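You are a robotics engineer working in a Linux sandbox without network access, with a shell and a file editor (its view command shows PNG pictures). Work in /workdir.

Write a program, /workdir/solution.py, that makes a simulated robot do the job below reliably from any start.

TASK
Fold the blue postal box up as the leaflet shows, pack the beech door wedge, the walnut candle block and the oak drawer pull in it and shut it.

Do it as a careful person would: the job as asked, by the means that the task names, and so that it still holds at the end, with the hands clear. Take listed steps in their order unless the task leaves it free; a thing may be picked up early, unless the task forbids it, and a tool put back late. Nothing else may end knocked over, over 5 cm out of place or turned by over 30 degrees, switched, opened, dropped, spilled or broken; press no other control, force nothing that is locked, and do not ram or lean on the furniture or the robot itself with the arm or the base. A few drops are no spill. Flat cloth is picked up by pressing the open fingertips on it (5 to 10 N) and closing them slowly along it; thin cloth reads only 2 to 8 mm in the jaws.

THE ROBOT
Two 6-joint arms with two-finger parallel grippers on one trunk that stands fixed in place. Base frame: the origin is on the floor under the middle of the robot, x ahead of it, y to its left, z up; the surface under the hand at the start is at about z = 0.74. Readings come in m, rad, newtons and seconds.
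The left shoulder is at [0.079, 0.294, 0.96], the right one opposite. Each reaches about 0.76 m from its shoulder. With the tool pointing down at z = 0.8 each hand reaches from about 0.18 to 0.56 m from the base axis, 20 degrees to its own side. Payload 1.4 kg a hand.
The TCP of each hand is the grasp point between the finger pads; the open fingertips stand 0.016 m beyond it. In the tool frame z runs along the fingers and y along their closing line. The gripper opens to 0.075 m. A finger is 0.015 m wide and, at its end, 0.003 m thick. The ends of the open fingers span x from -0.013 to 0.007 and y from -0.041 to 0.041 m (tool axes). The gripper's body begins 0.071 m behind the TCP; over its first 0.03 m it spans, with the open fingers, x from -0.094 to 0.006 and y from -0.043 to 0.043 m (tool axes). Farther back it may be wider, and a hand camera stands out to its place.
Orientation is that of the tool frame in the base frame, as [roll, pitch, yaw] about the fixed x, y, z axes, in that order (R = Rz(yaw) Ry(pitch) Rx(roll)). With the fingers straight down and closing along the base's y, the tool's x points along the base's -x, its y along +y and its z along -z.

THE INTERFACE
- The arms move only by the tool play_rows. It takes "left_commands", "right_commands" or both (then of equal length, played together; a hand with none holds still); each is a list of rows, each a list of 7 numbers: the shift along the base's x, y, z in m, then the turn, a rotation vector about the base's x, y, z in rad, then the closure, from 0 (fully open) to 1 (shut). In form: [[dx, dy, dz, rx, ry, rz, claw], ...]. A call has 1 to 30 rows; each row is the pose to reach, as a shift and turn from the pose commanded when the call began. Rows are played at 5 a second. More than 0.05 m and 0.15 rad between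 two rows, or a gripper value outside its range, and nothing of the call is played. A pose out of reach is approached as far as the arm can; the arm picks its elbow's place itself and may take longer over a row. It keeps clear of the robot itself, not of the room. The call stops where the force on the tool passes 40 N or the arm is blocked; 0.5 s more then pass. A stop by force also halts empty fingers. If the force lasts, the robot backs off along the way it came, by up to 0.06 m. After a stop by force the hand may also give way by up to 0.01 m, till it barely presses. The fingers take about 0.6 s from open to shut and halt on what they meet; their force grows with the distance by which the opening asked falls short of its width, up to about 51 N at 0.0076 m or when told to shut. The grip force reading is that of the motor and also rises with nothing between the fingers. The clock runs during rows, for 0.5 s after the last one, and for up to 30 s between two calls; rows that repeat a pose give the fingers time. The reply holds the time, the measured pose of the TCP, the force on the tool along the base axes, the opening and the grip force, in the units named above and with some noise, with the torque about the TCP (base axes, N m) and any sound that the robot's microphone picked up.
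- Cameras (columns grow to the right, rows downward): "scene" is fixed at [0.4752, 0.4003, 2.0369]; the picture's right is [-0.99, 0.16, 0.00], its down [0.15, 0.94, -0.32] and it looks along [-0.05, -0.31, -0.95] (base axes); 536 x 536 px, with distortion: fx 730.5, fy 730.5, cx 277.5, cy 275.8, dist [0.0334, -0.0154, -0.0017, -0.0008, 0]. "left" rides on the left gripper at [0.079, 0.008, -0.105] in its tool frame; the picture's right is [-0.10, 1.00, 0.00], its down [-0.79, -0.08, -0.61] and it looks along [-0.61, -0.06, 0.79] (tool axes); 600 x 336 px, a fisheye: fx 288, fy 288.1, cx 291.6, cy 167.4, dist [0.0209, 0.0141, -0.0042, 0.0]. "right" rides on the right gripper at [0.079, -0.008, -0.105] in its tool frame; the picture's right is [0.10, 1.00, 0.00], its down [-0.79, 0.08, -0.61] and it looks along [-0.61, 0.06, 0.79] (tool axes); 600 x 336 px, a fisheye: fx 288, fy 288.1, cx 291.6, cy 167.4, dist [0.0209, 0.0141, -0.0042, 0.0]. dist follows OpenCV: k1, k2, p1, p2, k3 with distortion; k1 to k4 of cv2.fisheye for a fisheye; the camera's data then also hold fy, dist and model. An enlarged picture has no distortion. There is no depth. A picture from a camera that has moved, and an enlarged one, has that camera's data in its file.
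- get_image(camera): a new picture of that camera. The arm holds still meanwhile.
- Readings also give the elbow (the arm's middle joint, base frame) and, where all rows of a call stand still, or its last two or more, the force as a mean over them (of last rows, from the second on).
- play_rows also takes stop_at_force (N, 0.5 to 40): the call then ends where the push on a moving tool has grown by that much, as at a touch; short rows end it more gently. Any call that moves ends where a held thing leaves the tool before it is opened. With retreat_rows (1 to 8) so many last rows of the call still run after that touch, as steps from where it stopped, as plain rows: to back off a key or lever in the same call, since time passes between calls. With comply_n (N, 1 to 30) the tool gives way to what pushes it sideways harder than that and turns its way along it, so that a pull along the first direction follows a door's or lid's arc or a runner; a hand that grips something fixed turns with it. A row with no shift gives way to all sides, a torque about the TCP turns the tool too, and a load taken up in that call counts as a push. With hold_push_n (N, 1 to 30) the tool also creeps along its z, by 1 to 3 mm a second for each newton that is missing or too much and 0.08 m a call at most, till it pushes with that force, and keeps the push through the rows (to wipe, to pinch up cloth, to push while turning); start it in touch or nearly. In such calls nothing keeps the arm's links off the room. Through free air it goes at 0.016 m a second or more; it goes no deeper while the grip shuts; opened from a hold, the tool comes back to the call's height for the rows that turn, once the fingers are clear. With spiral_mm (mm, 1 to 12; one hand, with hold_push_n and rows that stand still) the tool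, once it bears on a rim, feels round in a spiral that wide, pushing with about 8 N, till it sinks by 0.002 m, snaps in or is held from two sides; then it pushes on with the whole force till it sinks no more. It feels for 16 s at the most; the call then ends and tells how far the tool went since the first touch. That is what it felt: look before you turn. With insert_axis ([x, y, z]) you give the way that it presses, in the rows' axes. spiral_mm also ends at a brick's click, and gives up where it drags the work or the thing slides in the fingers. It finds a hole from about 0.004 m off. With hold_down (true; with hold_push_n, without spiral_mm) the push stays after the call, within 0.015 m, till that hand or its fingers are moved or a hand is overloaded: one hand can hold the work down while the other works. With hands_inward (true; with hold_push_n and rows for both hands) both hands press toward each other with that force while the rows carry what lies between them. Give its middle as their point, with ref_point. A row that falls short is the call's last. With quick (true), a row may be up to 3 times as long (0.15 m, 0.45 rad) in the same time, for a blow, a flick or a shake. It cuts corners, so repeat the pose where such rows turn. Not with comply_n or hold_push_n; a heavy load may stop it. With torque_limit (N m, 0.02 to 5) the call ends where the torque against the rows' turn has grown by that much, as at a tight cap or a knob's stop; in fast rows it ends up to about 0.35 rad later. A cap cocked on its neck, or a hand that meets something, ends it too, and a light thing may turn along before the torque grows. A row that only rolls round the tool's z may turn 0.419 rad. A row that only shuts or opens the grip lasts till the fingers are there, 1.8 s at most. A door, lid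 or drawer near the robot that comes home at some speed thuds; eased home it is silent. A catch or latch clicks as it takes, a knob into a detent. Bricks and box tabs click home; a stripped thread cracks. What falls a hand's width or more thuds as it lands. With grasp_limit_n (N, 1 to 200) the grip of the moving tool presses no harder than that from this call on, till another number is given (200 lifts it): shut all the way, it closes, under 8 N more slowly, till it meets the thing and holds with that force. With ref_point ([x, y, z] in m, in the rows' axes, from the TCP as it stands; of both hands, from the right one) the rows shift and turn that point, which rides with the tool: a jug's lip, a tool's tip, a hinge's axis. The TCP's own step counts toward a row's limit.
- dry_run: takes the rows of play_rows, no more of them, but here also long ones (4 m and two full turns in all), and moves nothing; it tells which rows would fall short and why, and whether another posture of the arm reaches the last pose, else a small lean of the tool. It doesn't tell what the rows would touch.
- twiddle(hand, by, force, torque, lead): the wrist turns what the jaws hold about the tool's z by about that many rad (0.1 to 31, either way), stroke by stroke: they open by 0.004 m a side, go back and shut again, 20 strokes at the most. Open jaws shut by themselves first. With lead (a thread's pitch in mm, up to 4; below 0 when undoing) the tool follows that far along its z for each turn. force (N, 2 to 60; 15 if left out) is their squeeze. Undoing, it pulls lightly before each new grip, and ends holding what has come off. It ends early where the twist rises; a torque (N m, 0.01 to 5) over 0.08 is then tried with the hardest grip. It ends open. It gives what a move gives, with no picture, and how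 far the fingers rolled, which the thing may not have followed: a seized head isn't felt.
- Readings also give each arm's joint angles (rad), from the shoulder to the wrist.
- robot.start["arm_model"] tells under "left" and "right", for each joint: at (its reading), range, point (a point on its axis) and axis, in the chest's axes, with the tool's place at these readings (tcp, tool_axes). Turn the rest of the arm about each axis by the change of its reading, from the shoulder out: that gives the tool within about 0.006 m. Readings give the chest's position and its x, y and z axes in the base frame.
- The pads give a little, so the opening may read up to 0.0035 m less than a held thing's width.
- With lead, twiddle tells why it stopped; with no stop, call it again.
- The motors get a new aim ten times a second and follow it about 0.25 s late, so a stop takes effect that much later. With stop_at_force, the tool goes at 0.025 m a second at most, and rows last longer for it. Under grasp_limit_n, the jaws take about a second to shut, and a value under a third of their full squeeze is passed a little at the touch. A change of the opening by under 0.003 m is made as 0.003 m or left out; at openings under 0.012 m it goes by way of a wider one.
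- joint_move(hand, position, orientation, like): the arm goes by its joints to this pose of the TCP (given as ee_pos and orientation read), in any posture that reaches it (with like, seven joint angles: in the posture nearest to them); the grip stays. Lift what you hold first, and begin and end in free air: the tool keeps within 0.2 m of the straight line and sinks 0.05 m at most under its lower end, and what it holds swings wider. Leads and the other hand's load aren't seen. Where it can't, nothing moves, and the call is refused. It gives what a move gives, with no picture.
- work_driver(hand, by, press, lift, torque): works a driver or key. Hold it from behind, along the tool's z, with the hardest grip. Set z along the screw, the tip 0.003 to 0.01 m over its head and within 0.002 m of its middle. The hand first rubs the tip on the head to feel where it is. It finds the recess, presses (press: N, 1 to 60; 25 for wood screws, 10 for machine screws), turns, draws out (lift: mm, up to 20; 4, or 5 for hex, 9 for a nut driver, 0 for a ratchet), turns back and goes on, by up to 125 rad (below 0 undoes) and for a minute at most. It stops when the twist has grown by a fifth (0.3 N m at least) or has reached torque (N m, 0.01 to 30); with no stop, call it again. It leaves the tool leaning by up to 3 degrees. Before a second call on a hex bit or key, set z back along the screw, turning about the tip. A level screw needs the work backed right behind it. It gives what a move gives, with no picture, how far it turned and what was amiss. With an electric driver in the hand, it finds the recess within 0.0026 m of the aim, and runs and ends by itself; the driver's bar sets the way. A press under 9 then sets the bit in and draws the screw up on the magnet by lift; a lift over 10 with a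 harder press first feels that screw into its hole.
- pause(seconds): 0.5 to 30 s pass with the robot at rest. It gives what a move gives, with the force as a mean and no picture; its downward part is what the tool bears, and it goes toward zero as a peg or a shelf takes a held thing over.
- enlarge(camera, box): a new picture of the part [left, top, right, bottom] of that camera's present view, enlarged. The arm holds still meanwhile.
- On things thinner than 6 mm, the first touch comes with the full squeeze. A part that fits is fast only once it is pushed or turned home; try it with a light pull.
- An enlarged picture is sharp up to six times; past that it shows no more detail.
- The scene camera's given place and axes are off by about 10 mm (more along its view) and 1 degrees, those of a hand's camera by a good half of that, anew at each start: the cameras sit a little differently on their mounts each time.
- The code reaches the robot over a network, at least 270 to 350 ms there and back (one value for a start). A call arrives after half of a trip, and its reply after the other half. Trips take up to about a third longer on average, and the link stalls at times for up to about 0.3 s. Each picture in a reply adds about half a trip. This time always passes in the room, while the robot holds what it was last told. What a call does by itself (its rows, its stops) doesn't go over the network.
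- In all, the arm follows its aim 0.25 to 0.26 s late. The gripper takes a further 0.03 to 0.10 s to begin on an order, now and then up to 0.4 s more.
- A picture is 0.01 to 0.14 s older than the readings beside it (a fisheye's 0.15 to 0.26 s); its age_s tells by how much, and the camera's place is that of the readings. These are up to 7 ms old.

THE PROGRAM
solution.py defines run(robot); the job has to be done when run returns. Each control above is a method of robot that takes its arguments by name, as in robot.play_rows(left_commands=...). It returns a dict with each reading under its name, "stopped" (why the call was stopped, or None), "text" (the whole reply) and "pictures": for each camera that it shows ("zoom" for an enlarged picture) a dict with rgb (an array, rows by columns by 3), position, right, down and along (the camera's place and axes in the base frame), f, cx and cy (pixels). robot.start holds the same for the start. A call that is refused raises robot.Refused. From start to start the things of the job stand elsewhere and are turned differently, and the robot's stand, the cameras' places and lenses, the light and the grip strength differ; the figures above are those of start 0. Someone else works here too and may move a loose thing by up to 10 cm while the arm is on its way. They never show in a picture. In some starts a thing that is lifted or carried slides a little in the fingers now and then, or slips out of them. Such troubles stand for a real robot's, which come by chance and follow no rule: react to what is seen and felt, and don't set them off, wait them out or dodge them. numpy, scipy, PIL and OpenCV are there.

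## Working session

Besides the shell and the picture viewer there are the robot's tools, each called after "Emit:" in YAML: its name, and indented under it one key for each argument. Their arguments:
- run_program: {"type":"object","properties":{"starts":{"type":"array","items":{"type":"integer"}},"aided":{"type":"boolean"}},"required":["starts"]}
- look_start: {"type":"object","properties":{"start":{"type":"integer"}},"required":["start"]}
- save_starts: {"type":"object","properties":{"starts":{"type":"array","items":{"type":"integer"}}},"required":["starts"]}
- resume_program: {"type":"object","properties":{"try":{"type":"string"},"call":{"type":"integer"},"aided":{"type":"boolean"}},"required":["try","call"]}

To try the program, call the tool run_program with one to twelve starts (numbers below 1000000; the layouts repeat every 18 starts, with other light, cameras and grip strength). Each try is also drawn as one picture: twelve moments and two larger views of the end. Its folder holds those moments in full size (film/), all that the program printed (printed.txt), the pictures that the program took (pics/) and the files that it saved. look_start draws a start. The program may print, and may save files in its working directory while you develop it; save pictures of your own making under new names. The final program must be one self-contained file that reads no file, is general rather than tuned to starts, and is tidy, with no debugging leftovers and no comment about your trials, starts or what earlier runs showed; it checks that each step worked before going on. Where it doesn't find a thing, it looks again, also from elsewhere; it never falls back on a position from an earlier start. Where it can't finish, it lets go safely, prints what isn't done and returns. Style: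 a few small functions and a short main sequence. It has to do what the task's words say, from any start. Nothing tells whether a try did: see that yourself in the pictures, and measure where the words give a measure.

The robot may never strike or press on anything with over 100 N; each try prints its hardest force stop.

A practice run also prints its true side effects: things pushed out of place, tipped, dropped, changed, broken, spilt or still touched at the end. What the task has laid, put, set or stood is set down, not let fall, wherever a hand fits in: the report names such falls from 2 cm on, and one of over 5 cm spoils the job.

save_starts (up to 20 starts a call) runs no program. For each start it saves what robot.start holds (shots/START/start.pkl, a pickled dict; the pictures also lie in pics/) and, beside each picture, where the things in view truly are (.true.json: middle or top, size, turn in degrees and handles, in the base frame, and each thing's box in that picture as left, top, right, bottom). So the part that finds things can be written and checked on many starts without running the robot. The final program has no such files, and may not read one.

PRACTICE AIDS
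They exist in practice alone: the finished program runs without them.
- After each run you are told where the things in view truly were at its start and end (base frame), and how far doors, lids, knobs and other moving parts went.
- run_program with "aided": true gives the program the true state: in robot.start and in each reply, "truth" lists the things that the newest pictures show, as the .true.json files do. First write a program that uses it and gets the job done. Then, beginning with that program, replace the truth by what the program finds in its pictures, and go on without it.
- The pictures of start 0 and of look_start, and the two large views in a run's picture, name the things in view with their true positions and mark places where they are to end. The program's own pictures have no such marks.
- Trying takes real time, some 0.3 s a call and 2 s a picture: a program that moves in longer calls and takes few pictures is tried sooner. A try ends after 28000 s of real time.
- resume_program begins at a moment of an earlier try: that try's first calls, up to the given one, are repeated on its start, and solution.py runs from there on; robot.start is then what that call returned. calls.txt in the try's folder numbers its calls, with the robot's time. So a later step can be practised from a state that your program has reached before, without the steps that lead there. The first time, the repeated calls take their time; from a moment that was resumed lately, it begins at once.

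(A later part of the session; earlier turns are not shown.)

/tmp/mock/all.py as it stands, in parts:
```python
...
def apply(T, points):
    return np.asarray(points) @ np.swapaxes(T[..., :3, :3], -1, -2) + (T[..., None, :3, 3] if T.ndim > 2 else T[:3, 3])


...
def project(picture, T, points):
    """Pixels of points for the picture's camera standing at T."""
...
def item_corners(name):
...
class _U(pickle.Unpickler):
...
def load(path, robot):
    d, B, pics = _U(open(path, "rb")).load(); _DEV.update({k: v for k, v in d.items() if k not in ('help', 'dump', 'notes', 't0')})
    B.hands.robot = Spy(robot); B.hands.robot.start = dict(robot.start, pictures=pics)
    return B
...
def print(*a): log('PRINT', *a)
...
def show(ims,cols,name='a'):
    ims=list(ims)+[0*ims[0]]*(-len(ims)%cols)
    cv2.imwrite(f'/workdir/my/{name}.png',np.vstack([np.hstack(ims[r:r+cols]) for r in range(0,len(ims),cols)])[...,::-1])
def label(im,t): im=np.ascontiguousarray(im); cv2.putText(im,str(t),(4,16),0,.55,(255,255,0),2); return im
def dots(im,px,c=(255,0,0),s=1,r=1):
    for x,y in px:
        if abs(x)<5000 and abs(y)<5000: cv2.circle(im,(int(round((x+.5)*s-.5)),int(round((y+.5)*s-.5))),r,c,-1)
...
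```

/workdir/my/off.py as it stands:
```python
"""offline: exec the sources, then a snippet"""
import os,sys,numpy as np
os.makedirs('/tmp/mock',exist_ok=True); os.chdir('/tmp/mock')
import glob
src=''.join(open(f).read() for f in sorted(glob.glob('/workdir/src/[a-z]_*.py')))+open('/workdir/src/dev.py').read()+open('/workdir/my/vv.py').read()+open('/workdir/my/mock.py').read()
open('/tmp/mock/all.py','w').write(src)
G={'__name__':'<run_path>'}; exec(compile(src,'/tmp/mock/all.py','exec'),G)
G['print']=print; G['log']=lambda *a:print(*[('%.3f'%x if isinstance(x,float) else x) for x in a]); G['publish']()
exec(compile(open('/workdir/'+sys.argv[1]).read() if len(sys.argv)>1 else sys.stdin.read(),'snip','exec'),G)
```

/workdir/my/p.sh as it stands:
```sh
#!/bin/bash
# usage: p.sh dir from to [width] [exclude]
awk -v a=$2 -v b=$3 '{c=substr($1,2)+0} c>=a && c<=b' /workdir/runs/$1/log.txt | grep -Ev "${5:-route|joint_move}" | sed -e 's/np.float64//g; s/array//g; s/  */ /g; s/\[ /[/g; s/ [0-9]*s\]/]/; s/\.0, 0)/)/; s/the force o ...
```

```bash
cd /workdir; my/p.sh 056_start7 168 196 190; echo; my/p.sh 056_start12 199 212 190; echo; grep -n "STEP 3" runs/056_start0/log.txt runs/056_start1/log.txt
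```

```text
[168] look 0.82 0.2s moved 7 err 1.2 1.3 -0.1 frontE+:+3 | 
[168] CHECKPOINT 2 call 168 real 583 side+=81 backE+=94 frontE+=92 side-=81 backE-=93 frontE-=92 box=(438, -178, -169)
[168] STEP 3 folding the front wall up
[168] plan ['front'] 0.011 left p[18. -175. 53.] cam 1 lean 16 to -18 HOLD p[0. 4. 4.] cam -3 lean 30 to 60
[171] look 0.78 0.1s moved 1 err 0.6 0.3 -0.1 | 
[173] at [22 -180 2] off [4 -5 -2] flex [3 -3 1] [-1 -1 0] F [2 -1 9] w40 
[174] at [22 -163 4] off [4 6 1] flex [6 -5 -1] [-1 0 0] F [4 -17 4] w41 
[175] at [15 -96 88] off [-3 39 11] flex [-3 39 12] [8 2 -1] F [6 -10 -1] w40 rim=7 inner=-2
[176] at [24 -175 43] off [6 0 -1] flex [7 0 -2] [0 -2 0] F [-3 6 -2] w40 
[178] look 0.73 0.1s moved 1 err 0.1 -0.1 -0.1 | 
[179] at [25 -176 2] off [7 -1 -1] flex [6 1 2] [0 -1 -1] F [0 2 8] w40 rim=4
[180] at [24 -162 4] off [6 6 0] flex [8 -4 -2] [-1 -1 0] F [5 -18 4] w41 
[181] at [19 -111 78] off [1 24 2] flex [1 23 1] [5 0 0] F [6 -11 -1] w40 front=32 rim=42 inner=8
[182] at [22 -176 43] off [4 -1 0] flex [5 -1 -2] [0 -2 0] F [-4 5 -2] w40 front=12 rim=23 inner=2 box=(438, -177, -169)
[184] LOOK 0.63 0.1s moved 1 err 0.6 -0.3 -0.1 front:+9 rim:-22 | 
[185] at [20 -173 7] off [2 2 3] flex [1 3 5] [1 -1 0] F [0 1 6] w40 front=0 rim=15 inner=-1
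[186] at [18 -162 8] off [0 6 4] flex [1 3 4] [1 0 0] F [3 -8 3] w40 front=2 rim=16
[187] at [12 -133 59] off [-6 21 7] flex [-6 18 4] [4 2 0] F [-1 -2 -4] w40 front=23 rim=34 inner=5
[188] at [16 -128 79] off [-2 14 4] flex [-2 13 4] [3 1 0] F [5 -10 -2] w40 front=26 rim=36 inner=6
[189] at [15 -96 99] off [-3 16 7] flex [-3 16 8] [4 1 0] F [6 -11 -1] w40 front=8 rim=22 inner=1
[190] at [17 -80 103] off [-1 15 6] flex [-1 15 7] [3 1 0] F [6 -11 -2] w40 
[191] at [16 -154 137] off [-2 1 0] flex [-1 1 -2] [0 0 0] F [1 1 -4] w40 
[194] look 0.74 0.2s moved 2 err -1.9 2.1 -0.1 | 
[194] PRINT the front wall doesn't stay up

[199] look 0.63 0.2s moved 4 err 0.9 0.4 -0.1 | 
[199] CHECKPOINT 2 call 199 real 723 side+=80 backE+=91 frontE+=91 side-=80 backE-=93 frontE-=93 box=(443, -152, -172)
[199] STEP 3 folding the front wall up
[199] plan ['front'] 0.014 left p[0. -175. 53.] cam 1 lean 16 to -18 HOLD p[18. 28. 4.] cam -49 lean 12 to -0
[202] look 0.65 0.1s moved 3 err -2.3 -0.1 -0.1 | 
[204] at [5 -180 1] off [5 -5 -3] flex [4 -3 0] [0 -1 0] F [2 0 6] w40 
[205] at [3 -162 3] off [3 7 -1] flex [5 -3 -3] [0 -1 0] F [5 -17 2] w41 
[206] at [0 -114 78] off [0 21 2] flex [0 19 2] [4 0 0] F [6 -11 0] w40 front=28 rim=43 inner=11 backE-=92
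[207] at [1 -176 40] off [1 0 -3] flex [2 -1 -5] [0 -1 0] F [-5 7 -1] w40 front=10 rim=20 inner=1
[209] LOOK 0.64 0.1s moved 2 err -2.8 1.2 0.0 front:+11 rim:-20 | 
[210] at [3 -175 7] off [3 0 2] flex [2 1 4] [0 -1 0] F [0 -2 4] w40 front=0 rim=13 inner=-1
[211] at [2 -163 8] off [2 6 4] flex [3 3 4] [1 0 0] F [6 -11 2] w40 front=3 rim=14
[212] at [-4 -139 56] off [-4 17 8] flex [-3 14 5] [2 1 0] F [0 -1 -4] w40 front=20 rim=30 inner=5

runs/056_start0/log.txt:271:[290 646s] STEP 3 folding the front wall up
runs/056_start1/log.txt:191:[214 513s] STEP 3 folding the front wall up
```

```bash
cd /workdir; my/p.sh 056_start0 290 325 170; echo; my/p.sh 056_start1 214 245 170; echo; my/p.sh 056_start3 204 222 170
```

```text
[290] look 0.60 0.2s moved 0 err 1.8 0.4 0.0 | 
[290] CHECKPOINT 2 call 290 real 940 rim=1 side+=81 backE+=92 frontE+=87 side-=72? backE-=96 frontE-=94 box=(410, 39, 158)
[290] STEP 3 folding the front wall up
[290] plan ['front'] 0.003 left p[18. -175. 55.] cam 3 lean 30 to -9 HOLD p[18. 28. 5.] cam 44 lean 30 to 90
[290] SLIDE from [0.397 0.034 157.597] to [0.38 0.03 157.597]
[290] plan ['floor'] 0.020 left p[91. 0. 84.] cam -90 lean 0 to -180
[293] look 0.69 0.1s moved 2 err -0.1 1.9 0.1 | 
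[300] look 0.70 0.1s moved 10 err 1.6 1.0 0.0 | frontE-=93 box=(387, 36, 158)
[300] slid [6.029 2.106 -0.758]
[300] plan ['front'] 0.012 left p[18. -175. 53.] cam 1 lean 16 to -18 HOLD p[18. 4. 4.] cam 21 lean 30 to 90
[303] look 0.60 0.1s moved 2 err -0.7 -1.4 0.1 | 
[305] at [22 -176 2] off [4 -1 -1] flex [2 -1 1] [0 -1 0] F [-2 1 10] w40 box=(387, 37, 158)
[306] at [22 -162 2] off [4 6 -1] flex [3 -1 -1] [-1 -1 0] F [-6 -12 -2] w41 
[307] at [24 -129 76] off [6 6 -1] flex [7 3 -2] [1 -1 0] F [2 -6 -2] w40 front=31 rim=18 inner=14 box=(387, 36, 158)
[308] at [21 -174 41] off [3 1 -2] flex [3 2 -2] [0 -1 0] F [2 1 3] w40 front=10 rim=5 inner=1
[310] look 0.59 0.1s moved 0 err -0.9 -0.7 -0.0 front:+3 | box=(387, 37, 158)
[311] at [20 -174 6] off [2 1 2] flex [2 1 3] [0 -1 0] F [0 0 4] w40 front=2 rim=4 inner=0
[312] at [19 -165 4] off [1 4 0] flex [1 2 -1] [0 0 0] F [-6 -4 -3] w40 rim=3
[313] at [20 -149 53] off [2 4 1] flex [3 2 -1] [0 -1 0] F [1 -4 -5] w40 front=24 rim=10 inner=5
[314] at [21 -129 78] off [3 3 -1] flex [4 2 -3] [1 -1 0] F [1 -4 -4] w40 front=38 rim=14 inner=8
[315] at [20 -98 97] off [2 3 1] flex [3 2 -1] [1 -1 0] F [2 -3 -5] w40 front=58
[316] at [20 -82 101] off [2 2 1] flex [3 0 -1] [0 -1 0] F [0 -2 -3] w40 front=68 rim=13
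[317] at [18 -157 136] off [0 -2 -1] flex [1 -2 -3] [0 0 0] F [0 0 -3] w40 front=32 rim=6 inner=1
[320] look 0.54 0.2s moved 2 err -0.6 1.5 0.0 | 
[320] CHECKPOINT 3 call 320 real 1025 front=32 rim=6 inner=1 side+=81 backE+=92 frontE+=87 side-=72 backE-=96 frontE-=93 box=(387, 37, 158)
[320] STEP 4 rolling the inner wall in
[320] plan ['front'] 0.010 left p[-0. -213. 81.] cam -0 lean 0 to -180 HOLD p[-0. 110. 4.] cam 0 lean 12 to -0
[323] look 0.65 0.1s moved 3 err 1.6 -0.9 0.2 front:+3 | 
[325] at [2 -109 94] off [2 1 3] flex [3 0 2] [0 -1 0] F [-1 -1 -2] w44 front=81 rim=11 inner=6 frontE+=88

[214] look 0.71 0.2s moved 1 err 1.9 -0.1 0.1 backE-:+3 | 
[214] CHECKPOINT 2 call 214 real 768 rim=1 inner=1 side+=82? wing+=1 backE+=94 frontE+=94 side-=83 wing-=1? backE-=92 frontE-=88 box=(386, 36, -175)
[214] STEP 3 folding the front wall up
[214] plan ['front'] 0.018 left p[-18. -175. 52.] cam -0 lean 5 to -90 HOLD p[0. 28. 5.] cam 20 lean 30 to 60
[217] look 0.62 0.1s moved 1 err 1.6 -0.8 0.1 backE-:+4 | 
[219] at [-16 -178 0] off [2 -2 -2] flex [1 -2 0] [0 0 0] F [1 0 6] w40 rim=0 inner=0 box=(387, 37, -175)
[220] at [-17 -164 0] off [1 4 -1] flex [2 -4 -2] [-1 -1 0] F [8 -15 3] w41 
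[221] at [-16 -124 72] off [2 11 -3] flex [4 9 -5] [2 -1 0] F [2 -4 -5] w40 front=21 rim=45 inner=12
[222] at [-18 -172 43] off [0 4 2] flex [-1 4 3] [2 0 0] F [0 1 3] w40 front=3 rim=19 inner=-1
[224] LOOK 0.57 0.1s moved 3 err -0.0 0.5 -0.1 front:+8 rim:-17 backE-:+4 | 
[225] at [-15 -175 -1] off [3 1 -2] flex [3 1 -1] [1 -1 0] F [0 -1 6] w40 front=0 rim=4 inner=-4
[226] at [-15 -164 1] off [3 4 -1] flex [4 -3 -1] [0 -1 0] F [6 -14 3] w40 rim=6 inner=-3
[227] at [-15 -115 74] off [3 20 -1] flex [4 19 -3] [4 -1 0] F [2 -3 -5] w40 front=31 rim=41 inner=9
[228] at [-17 -172 41] off [1 3 0] flex [1 4 1] [1 0 0] F [0 2 2] w40 front=12 rim=20 inner=1
[230] look 0.61 0.1s moved 1 err 0.9 -1.2 0.2 | 
[231] at [-15 -173 6] off [3 3 3] flex [2 3 4] [1 -1 0] F [0 0 4] w40 front=0 rim=15 inner=0
[232] at [-13 -163 5] off [5 5 2] flex [6 3 2] [1 -1 0] F [7 -6 3] w40 front=1 rim=16
[233] at [-12 -141 51] off [6 13 2] flex [8 11 -1] [2 -1 0] F [1 -2 -4] w40 front=21 rim=29 inner=4
[234] at [-14 -126 74] off [4 12 -1] flex [5 11 -4] [3 -1 0] F [0 -2 -5] w40 front=30 rim=33 inner=6
[235] at [-18 -99 97] off [0 11 2] flex [0 11 3] [2 0 0] F [8 -3 -1] w40 front=15 rim=20 inner=0
[236] at [-20 -80 101] off [-2 11 2] flex [-2 10 3] [2 1 0] F [8 -4 -2] w40 
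[237] at [-20 -155 134] off [-2 0 -1] flex [-1 0 -3] [0 0 0] F [0 1 -4] w40 
[240] look 0.71 0.2s moved 2 err 2.5 -1.3 0.1 backE-:+3 | 
[240] PRINT the front wall doesn't stay up
[244] look 0.87 0.0s moved 2 err 0.5 -0.4 0.1 | flap=1
[244] plan ['front'] 0.018 left p[-0. -175. 52.] cam -0 lean 5 to -90 HOLD p[-0. 28. 5.] cam 20 lean 30 to 60

[204] look 0.73 0.2s moved 38 err -0.3 -0.7 0.0 | 
[204] CHECKPOINT 2 call 204 real 760 side+=82? backE+=91 frontE+=92 side-=67 backE-=92 frontE-=88 box=(390, -33, -170)
[204] STEP 3 folding the front wall up
[204] plan ['front'] 0.018 left p[-18. -175. 52.] cam -0 lean 5 to -90 HOLD p[0. 28. 3.] cam -72 lean 12 to 0
[207] look 0.57 0.1s moved 2 err -1.6 -0.2 0.1 | 
[209] at [-15 -178 0] off [3 -3 -2] flex [2 -2 0] [0 -1 0] F [3 -1 7] w40 
[210] at [-16 -162 2] off [2 6 0] flex [4 -2 -1] [0 -1 0] F [4 -15 2] w41 
[211] at [-16 -119 75] off [2 16 0] flex [4 13 -3] [3 -1 0] F [2 -3 -4] w41 front=21 rim=46 inner=13
[212] at [-14 -172 43] off [4 3 1] flex [5 4 0] [1 -1 0] F [-4 5 -1] w41 front=4 rim=20 inner=0
[214] LOOK 0.47 0.1s moved 1 err -0.7 0.8 0.2 front:+10 rim:-20 backE+:+4 backE-:+3 | 
[215] at [-12 -176 1] off [6 -1 -1] flex [6 0 1] [0 -1 0] F [-1 0 7] w40 front=0 rim=4 inner=-4
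[216] at [-13 -163 2] off [5 6 0] flex [8 -3 0] [0 -2 0] F [7 -15 4] w41 rim=6 inner=-3 frontE+=91
[217] at [-17 -115 78] off [1 20 3] flex [3 18 1] [4 -1 0] F [3 -4 -4] w41 front=24 rim=50 inner=9
[218] at [-15 -172 41] off [3 4 -1] flex [4 4 -1] [1 -1 0] F [-6 4 -2] w41 front=7 rim=25 inner=1
[220] look 0.55 0.1s moved 2 err -1.3 0.3 0.3 backE+:+3 | 
[221] at [-13 -174 6] off [5 1 3] flex [5 2 4] [1 -2 0] F [0 0 4] w40 front=0 rim=15 inner=-1
[222] at [-15 -165 5] off [3 3 3] flex [4 0 3] [1 -1 0] F [5 -7 3] w41 rim=16 inner=-2
```

```bash
cd /workdir; ls pics start0/pics my | head -80
```

```text
my:
O6.pkl
a.png
an1.py
an10.py
an2.py
an3.py
an4.py
an5.py
an6.py
an7.py
an8.py
an9.py
b.png
blank.png
blank.py
cam.py
e10.py
e11.py
e12.py
e13.py
e14.py
e15.py
e16.py
e17.py
e18.py
e19.py
e2.py
e20.py
e21.py
e22.py
e23.py
e24.py
e3.py
e4.py
e5.py
e6.py
e7.py
e8.py
e9.py
ex1.py
exp1.py
fit.py
g.sh
kin.py
l.sh
lid.py
lid_old.py
m1.py
m2.py
mock.py
mont0.png
mont1.png
nip.py
nipstat.py
off.py
p.sh
pack.py
t1.py
t_items.py
tab.py
tmp.py
top.py
top0.png
top1.png
vv.py
x.py
z.py

pics:

start0/pics:
000_left.json
000_left.png
000_right.json
000_right.png
000_scene.json
000_scene.png
```

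```bash
cd /workdir; grep CHECKPOINT runs/056_start1/log.txt | cut -c1-200 | tail -2; my/p.sh 056_start1 425 505 200 'route|joint_move|  at '
```

```text
[360 845s] CHECKPOINT 5 call 360 real 1243 front=90? rim=81? inner=98? flap=56 side+=89 wing+=95 backE+=94 frontE+=90? side-=89 wing-=99 backE-=91 frontE-=90 box=(383, 35, -175.0, 0)
[392 920s] CHECKPOINT 6 call 392 real 1356 front=90 rim=80 inner=99 back=37? flap=51 side+=89 wing+=95? backE+=94 frontE+=90 side-=89 wing-=98 backE-=92? frontE-=90 box=(386, 31, -174.0, 0)
[425] item err oak [-37. -289. -86.] [(0.757, 0)]
[425] refit oak [0. -9.75 -14.923] [0.44 0.22]
[425] PRINT a hand can't reach
[429] look 0.90 0.0s moved 1 err 0.9 1.2 -0.2 | 
[430] item err oak [-34. -301. -92.] [(0.757, 0)]
[430] refit oak [12. 3.75 -5.969] [0.46]
[430] carry oak -0.016 left -1 [9. -0. 9.] [0.77 -0. -0.64]
[430] draw oak [-0.1 -0.173 0. ] 0.002 [0.6 0.6 -0.53]
[433] item err oak [-34. -302. -91.] [(0.757, 0)]
[433] refit oak [0.75 0.75 1.492] [0.1 0.5]
[437] item err oak [-163. -187. -98.] [(0.757, 0)]
[437] refit oak [-23.25 8.245 -14.923] [0.16]
[439] item err oak [-3. 0. 178.] [(0.757, 0)]
[439] in box oak 0.261
[440] item oak [0.09 0.04 0. ]
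[442] item oak [0.18 0.01 0. ]
[442] spot oak [0.622 -0.01 0.34 ] 0.474
[442] carry oak -0.011 right -1 [-22. -0. 7.] [0.5 -0. -0.87]
[442] draw oak [-0.155 -0.041 0. ] 0.000 [0.71 -0. -0.71]
[445] item err oak [-16. -284. -87.] [(0.757, 0)]
[445] refit oak [9.75 -8.25 -20.892] [0.16 0.48]
[445] PRINT a hand can't reach
[449] look 0.81 0.0s moved 29 err 0.8 1.6 0.3 | back=30? lid=-1 box=(391, 22, 178)
[450] item err oak [-16. -284. -87.] [(0.757, 0)]
[450] refit oak [0.75 0. 0. ] [0.46]
[450] carry oak -0.013 left -1 [-19. -0. 9.] [0.77 -0. -0.64]
[450] draw oak [-0.141 -0.141 0. ] -0.001 [0.5 -0.29 -0.82]
[453] item err oak [-18. -285. -89.] [(0.757, 0)]
[453] refit oak [0. -1.5 -1.492] [0.23 0.45]
[457] item err oak [-91. -196. -67.] [(0.757, 0)]
[457] refit oak [-8.249 21.751 5.969] [0.17]
[459] item err oak [-3. 1. -179.] [(0.757, 0)]
[459] in box oak 0.515
[459] carry oak 0.007 left -1 [30. -0. 5.] [0.17 -0. -0.98]
[462] item err oak [-4. 0. 179.] [(0.757, 0)]
[462] refit oak [0.75 -0.75 -1.493] [0.73 0.51]
[465] held 21.300
[469] LOOK 0.53 0.1s moved 105 err 1.1 1.3 -0.1 wing-:+8 | back=28 lid=-2 box=(364, 3, 162)
[476] item err oak [-1. -0. 180.] [(0.757, 0)]
[476] refit oak [0.749 4.495 -0. ] [0.27]
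[478] item err oak [31. 50. 180.] [(0.757, 0)]
[478] in box oak 0.374
[479] item oak [0.1 0. 0. ]
[481] item oak [0.18 0.01 0. ]
[481] spot oak [0.619 -0.01 0.367] 0.458
[481] carry oak -0.010 right -1 [8. -0. 8.] [0.64 -0. -0.77]
[481] draw oak [-0.139 0.08 0. ] 0.000 [0.57 -0. -0.82]
[484] item err oak [62. -299. -69.] [(0.757, 0)]
[484] refit oak [13.5 -8.25 -19.399] [0.16 0.45]
[484] PRINT a hand can't reach
[489] look 0.61 0.1s moved 5 err 0.9 3.6 -0.8 | 
[490] item err oak [62. -300. -71.] [(0.757, 0)]
[490] refit oak [0.75 -0.75 -1.492] [0.46]
[490] carry oak -0.016 left -1 [9. -0. 9.] [0.77 -0. -0.64]
[490] draw oak [-0.139 -0.08 0. ] 0.002 [0.56 0.56 -0.62]
[493] item err oak [62. -300. -71.] [(0.757, 0)]
[493] refit oak [0. 0. 0.] [0.08 0.5 ]
[497] item err oak [-46. -195. -93.] [(0.757, 0)]
[497] refit oak [3.754 12.75 -22.384] [0.19]
[499] item err oak [29. 50. -178.] [(0.757, 0)]
[499] in box oak 0.351
[500] item oak [0.07 0. 0. ]
[502] item oak [0.13 0. 0. ]
[502] spot oak [0.546 -0.058 0.314] 0.421
[502] carry oak 0.009 right -1 [4. -0. 6.] [0.34 -0. -0.94]
[505] item err oak [-8. -242. -75.] [(0.757, 0)]
[505] refit oak [8.25 -9. -22.384] [0.12 0.49]
```

```bash
cd /workdir; sed -n 1,300p src/e_see.py | awk '/^# -+ the items|^SIZES/{f=1} f' | head -130
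```

```text
SIZES = {"beech": (0.1, 0.032, 0.028), "walnut": (0.054, 0.054, 0.028), "oak": (0.1, 0.022, 0.028)}
CUBE = np.array([[x, y, z] for x in (-0.5, 0.5) for y in (-0.5, 0.5) for z in (0, 1)])
CUBE_EDGES = np.array([(a, a + d) for a in range(8) for d in (1, 2, 4) if not a & d])


def item_corners(name):
    corners = CUBE * SIZES[name]
    if name == "beech":
        corners[[5, 7], 2] = 0.005
    if name == "oak":
        corners[::2, 2] = 0.013
    return corners


def item_match(view, name, T):
    """How well an item's outline at poses T parts its colour from the ground: 1 at the best."""
    corners = apply(T, item_corners(name))
    a, b = corners[:, CUBE_EDGES[:, 0]], corners[:, CUBE_EDGES[:, 1]]
    across = np.cross(a - view.T[:3, 3], b - view.T[:3, 3])
    sides = across @ np.swapaxes(corners - view.T[:3, 3], 1, 2)
    outward = (sides.max(-1) < 1e-9) * 1.0 - (sides.min(-1) > -1e-9)
    length = np.linalg.norm(across, axis=-1) * np.abs(outward)
    order = np.argsort(-length)[:, :7, None]
    a, b, across = (np.take_along_axis(v, order, 1)[:, :, None] for v in (a, b, unit(across) * outward[..., None]))
    points = a + (b - a) * np.linspace(0.12, 0.88, 5)[:, None]
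    across = across * np.maximum(1.3 * view.grain(points), 0.0015)[..., None]
    image = view.brown if name == "walnut" else view.yellow
    inner, outer = view.read(image, points - across), view.read(image, points + across).clip(0)
    step = np.tanh(4 * (inner - outer) / (np.abs(inner) + outer + 0.03))
    length = np.take_along_axis(length, order[..., 0], 1)
    return (np.nan_to_num(step).mean(-1) * length).sum(-1) / length.sum(-1)


def fit_item(views, name, middle, span, taken=()):
    """The pose within a span of some place, and off the blocks taken, at which an item matches the views best, and its match in each."""
    step = np.array([0.006, 0.006, rad(12)])
    places = middle + grid(np.minimum(span, [1, 1, np.pi / {"beech": 1, "oak": 2, "walnut": 4}[name]]), step)
    places = places[gaps((flat_pose(*places.T)[:, :3, 3], 0), taken) > 0.008]
    T, _ = search(lambda T: sum(item_match(view, name, T) for view in views), places, step, 3, 20)
    return T, [item_match(view, name, T[None])[0] for view in views]


def like_wood(name, lighter, redder, yellower):
    """How like an item's wood a colour is that differs so much from the bench round it, in logarithms."""
    if name == "walnut":
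        return ramp(lighter, -0.25, -0.5) * ramp(redder, 0, 0.08)
    if name == "oak":
        return ramp(lighter, -0.9, -0.5) * ramp(yellower, 0.2, 0.35)
    return ramp(lighter, 0.08, 0.25) * ramp(yellower - 0.4 * redder, 0, 0.06) * ramp(yellower + 0.5 * redder, 0.42, 0.3)


def from_above(view, height):
    """Points of a level plane over the table, their lightness, redness and yellowness, and which have the bench's colour."""
    x, y = np.meshgrid(*[np.arange(m - s, m + s, 0.004) for m, s in zip(TABLE_MIDDLE[:2], TABLE_SPAN + 0.06)])
    top = np.stack([x, y, TABLE + height + 0 * x], -1)
    r, g, b = (np.log(np.nan_to_num(view.read(colour, top)) + 2) for colour in view.colours)
    bench = (np.abs(r - g - 0.18) < 0.12) & (np.abs(g - b - 0.21) < 0.13) & (np.abs(r - 2 * g + b + 0.02) < 0.1)
    return top, np.stack([g, r - g, g - b], -1), np.float32(bench & (g > np.median(np.r_[g[bench], 5]) - 0.45))


def hull(points):
    return cv2.convexHull(np.float32(points[:, :2]))[:, 0].astype(float)


def inside(polygon, points):
    """How far points lie inside a convex polygon."""
    inward = unit(np.roll(polygon, -1, 0) - polygon)[:, ::-1] * [-1, 1]
    return (points[..., :2] @ inward.T - (polygon * inward).sum(1)).min(-1)


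def find_table(view, known):
    """The outline of the table round some points that are known to be on it."""
    top, _, bench = from_above(view, 0)
    within = inside(hull(known), top)
    broad = (blurred(bench, 2.5) > 0.85) & (within > -0.13)
    labels = cv2.connectedComponents(np.uint8(broad | (within > 0)))[1]
    return cv2.approxPolyDP(np.float32(hull(top[labels == labels.flat[within.argmax()]])), 0.004, True)[:, 0].astype(float)


def spot_item(view, name):
    """The pose of an item on the bench, or None."""
    top, tones, bench = from_above(view, 0.02)
    share = blurred(bench, 12)
    ground = blurred(tones * bench[..., None], 12) / (share[..., None] + 1e-6)
    alike = like_wood(name, *cv2.split(tones - ground)) * (tones[..., 1] + tones[..., 2] > 0.2)
    likely = (blurred(alike, 3) - 1.6 * blurred(alike, 14)) * ramp(share, 0.15, 0.45)
    found = []
    for _ in range(3):
        spot, strength = top[np.unravel_index(likely.argmax(), likely.shape)], likely.max()
        likely[np.linalg.norm(top - spot, axis=-1) < 0.07] = 0
        T, (match,) = fit_item([view], name, spot * [1, 1, 0], [0.024, 0.024, np.pi])
        found.append((strength * match, T))
    log("item", name, np.round([f[0] for f in found], 2))
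    score, T = max(found, key=lambda f: f[0])
    return T if score > 0.1 else None


# ---------------------------------------------------------------- following the box

def outline(view, box, names):
    """Points of these panels' edges where a view should show blue card end: their places, the way out, their panels."""
    frames = box.frames()
    eye = apply(inv(frames), view.T[None, :3, 3])[:, 0]
    face = CARD * (eye[:, 2] > CARD / 2)
    picked = np.isin(OWNERS, [NAMES.index(name) for name in names])
    edges, owners = EDGES[picked], OWNERS[picked]
    T = frames[owners]
    points = apply(T, np.c_[edges[:, :2], face[owners]][:, None])[:, 0]
    outward = (T[:, :3, :3] @ edges[:, 3:6, None])[..., 0]
    across = view.across(points, np.cross(T[:, :3, 2], outward), outward)
    grain, sight = view.grain(points), view.T[:3, 3] - points

    def card_behind(aside):
        """How far behind each point the line of sight a little beside it first meets card."""
        rays = apply(inv(frames), points + aside * grain[:, None] * across) - eye[:, None]
        share = (face - eye[:, 2])[:, None] / (rays[..., 2] + 1e-12)
        met = (((eye[:, None] + share[..., None] * rays)[..., :2] @ np.swapaxes(BOUNDS[..., :2], 1, 2)) < BOUNDS[:, None, :, 2]).all(-1)
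        return (np.where(met & (share > 0), share, np.inf).min(0) - 1) * np.linalg.norm(sight, axis=1)
    inner, outer = card_behind(-2.5), card_behind(2.5)
    strip = edges[:, 6] * CARD * (outward * unit(sight)).sum(1) / grain
    clear = (inner > -0.008) & np.isfinite(inner) & (np.isinf(outer) | (outer > 0.008) & (strip > 2))
    clear &= np.isfinite(view.read(view.hue, points))
    return points[clear], across[clear] * grain[clear, None], owners[clear]


def blue_ends(view, points, across, reach):
    """How many pixels beyond each point the blue ends; nan where it doesn't within reach."""
    steps = np.arange(-reach - 3, reach + 3.01, 0.5)
    pixels = project(view.picture, view.T, points[:, None] + across[:, None] * steps[:, None])
    blue, hue = sample(view.blue, pixels), sample(view.hue, pixels)
```

```bash
cd /workdir; my/p.sh 056_start1 392 425 200 'route|joint_move|  at '; grep -E "^\[[0-9]+ [0-9]+s\] (G|spot|item )" runs/056_start1/log.txt | head -14 | cut -c1-220; ls runs/056_start1/*.pkl | grep item | head; ls runs/056_start1 | grep -v pkl; ls runs/056_start1/pics | tail -5
```

```text
[392] LOOK 0.73 0.2s moved 2 err 2.0 0.1 -0.0 front:-10 | lid=0
[392] CHECKPOINT 6 call 392 real 1356 front=90 rim=80 inner=99 back=37? flap=51 side+=89 wing+=95? backE+=94 frontE+=90 side-=89 wing-=98 backE-=92? frontE-=90 box=(386, 31, -174)
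[392] STEP 7 packing the three pieces
[393] item err oak [1. -0. -180.] [(0.754, 0)]
[393] refit oak [0. -0.75 0. ] [0.76]
[393] carry oak 0.010 left -1 [0. 0. 4.] [0. 0. -1.]
[396] item err oak [-63. 15. 154.] [(0.754, 0)]
[396] refit oak [-23.25 -5.25 -22.384] [0.19 0.2 ]
[397] item err oak [-83. 11. 166.] [(0.754, 0)]
[397] refit oak [-21. 15.75 -10.446] [0.16]
[399] item err oak [101. 15. -160.] [(0.754, 0)]
[399] in box oak -0.071
[400] item oak [0.36 0.09 0.12]
[401] item err oak [-1. -1. -179.] [(0.754, 0)]
[401] spot oak [0.495 0.205 1.283] 0.889
[401] carry oak 0.010 left -1 [0. 0. 4.] [0. 0. -1.]
[404] item err oak [-1. -1. -179.] [(0.754, 0)]
[404] refit oak [0. 0. 0.] [0.79 0.86]
[407] held 21.300
[410] look 0.67 0.1s moved 1 err 0.9 0.9 0.1 | 
[417] item err oak [1. 2. -179.] [(0.757, 0)]
[417] refit oak [-3. -0.004 -0. ] [0.22]
[419] item err oak [1. 2. -179.] [(0.757, 0)]
[419] in box oak 0.217
[420] item oak [0.09 0.03 0. ]
[422] item oak [0.17 0.01 0. ]
[422] spot oak [0.635 0.012 0.393] 0.480
[422] carry oak -0.016 right -1 [9. -0. 9.] [0.77 -0. -0.64]
[422] draw oak [-0.139 0.08 0. ] 0.002 [0.68 -0.18 -0.71]
[425] item err oak [-37. -289. -86.] [(0.757, 0)]
[425] refit oak [0. -9.75 -14.923] [0.44 0.22]
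[425] PRINT a hand can't reach
[3 4s] item beech [0.22 0.04 0.02]
[4 4s] spot beech [ 0.604 -0.043 -2.723] 0.556
[4 4s] item walnut [0.55 0.18 0.15]
[5 4s] spot walnut [0.48  0.086 0.445] 0.938
[5 4s] item oak [0.36 0.11 0.11]
[6 4s] spot oak [0.52  0.242 1.23 ] 0.832
[42 83s] item beech [0.25 0.03 0.02]
[43 83s] spot beech [ 0.644 -0.005 -2.749] 0.699
[43 83s] item walnut [0.56 0.18 0.14]
[44 83s] spot walnut [0.513 0.116 0.445] 0.931
[44 83s] item oak [0.34 0.11 0.08]
[45 83s] spot oak [0.551 0.266 1.204] 0.766
[46 83s] G [-8.519 -7.191 -1.026] {'beech': array([ 2.,  3., -0.]), 'walnut': array([   1.,    1., -178.]), 'oak': array([   1.,   -0., -180.])}
[400 936s] item oak [0.36 0.09 0.12]
runs/056_start1/item_0393.pkl
runs/056_start1/item_0396.pkl
runs/056_start1/item_0397.pkl
runs/056_start1/item_0399.pkl
runs/056_start1/item_0401.pkl
runs/056_start1/item_0404.pkl
runs/056_start1/item_0417.pkl
runs/056_start1/item_0419.pkl
runs/056_start1/item_0425.pkl
runs/056_start1/item_0430.pkl
calls.txt
film
film.png
log.txt
pics
printed.txt
solution.py
574_left.png
577_right.json
577_right.png
579_right.json
579_right.png
```

```bash
cd /workdir; cat my/vv.py; cat my/z.py; cat src/c_cam.py
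```

```text
import pickle,json,glob
IDS=[i for i in range(59) if i!=22]
def start(i): return pickle.load(open(f'/workdir/shots/{i}/start.pkl','rb'))
def truth(i):
    T={}
    for j in [i]+[k for k in IDS if k%18==i%18]:
      for c in ['left','right','scene']:
        for t in json.load(open(f'/workdir/shots/{j}/pics/000_{c}.true.json'))['things']: T.setdefault(t['name'],t)
    b=T['blue postal box']
    return np.r_[b['centre'][:2],rad(b['yaw'])],{n.split()[0]:np.r_[t['centre'][:2],rad(t['yaw'])] for n,t in T.items() if n.split()[0] in ('beech','walnut','oak')}
def show(ims,cols,name='a'):
    ims=list(ims)+[0*ims[0]]*(-len(ims)%cols)
    cv2.imwrite(f'/workdir/my/{name}.png',np.vstack([np.hstack(ims[r:r+cols]) for r in range(0,len(ims),cols)])[...,::-1])
def label(im,t): im=np.ascontiguousarray(im); cv2.putText(im,str(t),(4,16),0,.55,(255,255,0),2); return im
def dots(im,px,c=(255,0,0),s=1,r=1):
    for x,y in px:
        if abs(x)<5000 and abs(y)<5000: cv2.circle(im,(int(round((x+.5)*s-.5)),int(round((y+.5)*s-.5))),r,c,-1)
def scene_view(i):
    p=start(i)['pictures']['scene']; b,it=truth(i); v=View(p,camera_pose(p),(.02,.03))
    s=sight_blank(v,Box(flat_pose(*b)))
    if s: v.T=s[0]
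    return v if s else None
import cv2,glob,sys,numpy as np
d=sys.argv[1] if len(sys.argv)>1 and sys.argv[1]!='-' else sorted(glob.glob('runs/*'))[-1]
pat=sys.argv[2] if len(sys.argv)>2 else 'zoom'
f=sorted(glob.glob(f'{d}/pics/*{pat}*.png')); f=[x for x in f if '/000_' not in x]
if len(sys.argv)>3: f=eval('f['+sys.argv[3]+']')
W=int(sys.argv[4]) if len(sys.argv)>4 else 400
ims=[cv2.imread(x) for x in f]; ims=[cv2.putText(cv2.resize(i,(W,int(W*i.shape[0]/i.shape[1])),interpolation=cv2.INTER_AREA),x.split('/')[-1][:-4],(4,16),0,.5,(0,255,255)) for i,x in zip(ims,f)]
h=max(i.shape[0] for i in ims); ims=[np.pad(i,((0,h-i.shape[0]),(0,0),(0,0))) for i in ims]
n=min(len(ims),max(1,1600//W)); ims+=[0*ims[0]]*(-len(ims)%n)
cv2.imwrite('my/a.png',np.vstack([np.hstack(ims[i:i+n]) for i in range(0,len(ims),n)]))


# ---------------------------------------------------------------- cameras

def camera_pose(picture):
    axes = np.array([picture["right"], picture["down"], picture["along"]]).T
    return pose(Rotation.from_matrix(axes).as_matrix(), picture["position"])


def project(picture, T, points):
    """Pixels of points for the picture's camera standing at T."""
    p = (points - T[:3, 3]) @ T[:3, :3]
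    k, model = picture.get("dist"), picture.get("model")
    x, y = p[..., 0] / np.maximum(p[..., 2], 1e-3), p[..., 1] / np.maximum(p[..., 2], 1e-3)
    if model == "fisheye":
        r = np.hypot(p[..., 0], p[..., 1]) + 1e-12
        t = np.minimum(np.arctan2(r, p[..., 2]), 1.6)
        s = t * np.polyval([k[3], k[2], k[1], k[0], 1], t * t) / r
        x, y = p[..., 0] * s, p[..., 1] * s
    elif k is not None:
        r2 = np.minimum(x * x + y * y, 1.0)
        s = np.polyval([k[4], k[1], k[0], 1], r2)
        x, y = (x * s + 2 * k[2] * x * y + k[3] * (r2 + 2 * x * x),
                y * s + k[2] * (r2 + 2 * y * y) + 2 * k[3] * x * y)
    return np.stack([picture["f"] * x + picture["cx"], picture.get("fy", picture["f"]) * y + picture["cy"]], -1)


def sample(image, pixels):
    return map_coordinates(image, [pixels[..., 1], pixels[..., 0]], order=1, cval=np.nan)


def ramp(values, low, high):
    return np.clip((values - low) / (high - low), 0, 1)


def blurred(image, by):
    return cv2.GaussianBlur(image, (0, 0), by)


class View:
    """A picture's colours, the true pose of its camera, and the doubt of that pose (m, rad)."""

    def __init__(self, picture, T, doubt=(0.002, 0.005)):
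        self.picture, self.T, self.doubt = picture, T, doubt
        r, g, b = self.colours = cv2.split(blurred(picture["rgb"].astype(np.float32), 0.7))
        self.blue, self.hue = b - r, (b - r) / (b + r + 30)
        self.card = ramp(self.hue, 0.13, 0.22) - ramp(self.hue, -0.03, -0.1)      # 1 on blue, -1 on wood, 0 on grey
        self.yellow, self.brown = (g - b) / (g + b + 200), 100 * (r - g) / (g + 30) ** 2

    def read(self, image, points):
        return sample(image, project(self.picture, self.T, points))

    def grain(self, points):
        """The size of a pixel at some points."""
        return np.linalg.norm(points - self.T[:3, 3], axis=-1) / self.picture["f"]

    def across(self, points, along, outward):
        """The way out over edges, square to them and to the line of sight."""
        across = unit(np.cross(points - self.T[:3, 3], along))
        return across * np.sign((across * outward).sum(-1, keepdims=True))
```

```bash
cd /workdir; python3 my/off.py <<'E'
ims=[]
for run,calls in (('056_start1',(417,462,476)),('056_start0',None)):
    fs=sorted(glob.glob(f'/workdir/runs/{run}/item_*.pkl'))
    if calls: fs=[f for f in fs if int(f[-8:-4]) in calls]
    for f in fs:
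        views,name,middle,span,taken,T,r=_U(open(f,'rb')).load()
        if int(f[-8:-4])<300: continue
        for (p,VT,d),m in zip(views,r[1]):
            im=p['rgb'].copy(); s=320/im.shape[1]
            px=project(p,VT,apply(r[0],item_corners(name)))
            if p.get('model')=='fisheye':
                c=np.clip(px.mean(0).astype(int)-110,0,[380,116]); im=im[c[1]:c[1]+220,c[0]:c[0]+220]; px=px-c; s=260/220
            else: s=260/im.shape[1]
            im=cv2.resize(im,(260,260)); dots(im,px,s=s)
            ims.append(label(im,f'{run[9:]} {f[-7:-4]} {name} {m:.2f}'))
show(ims[:18],6); print(len(ims))
E
```

```text
17
```

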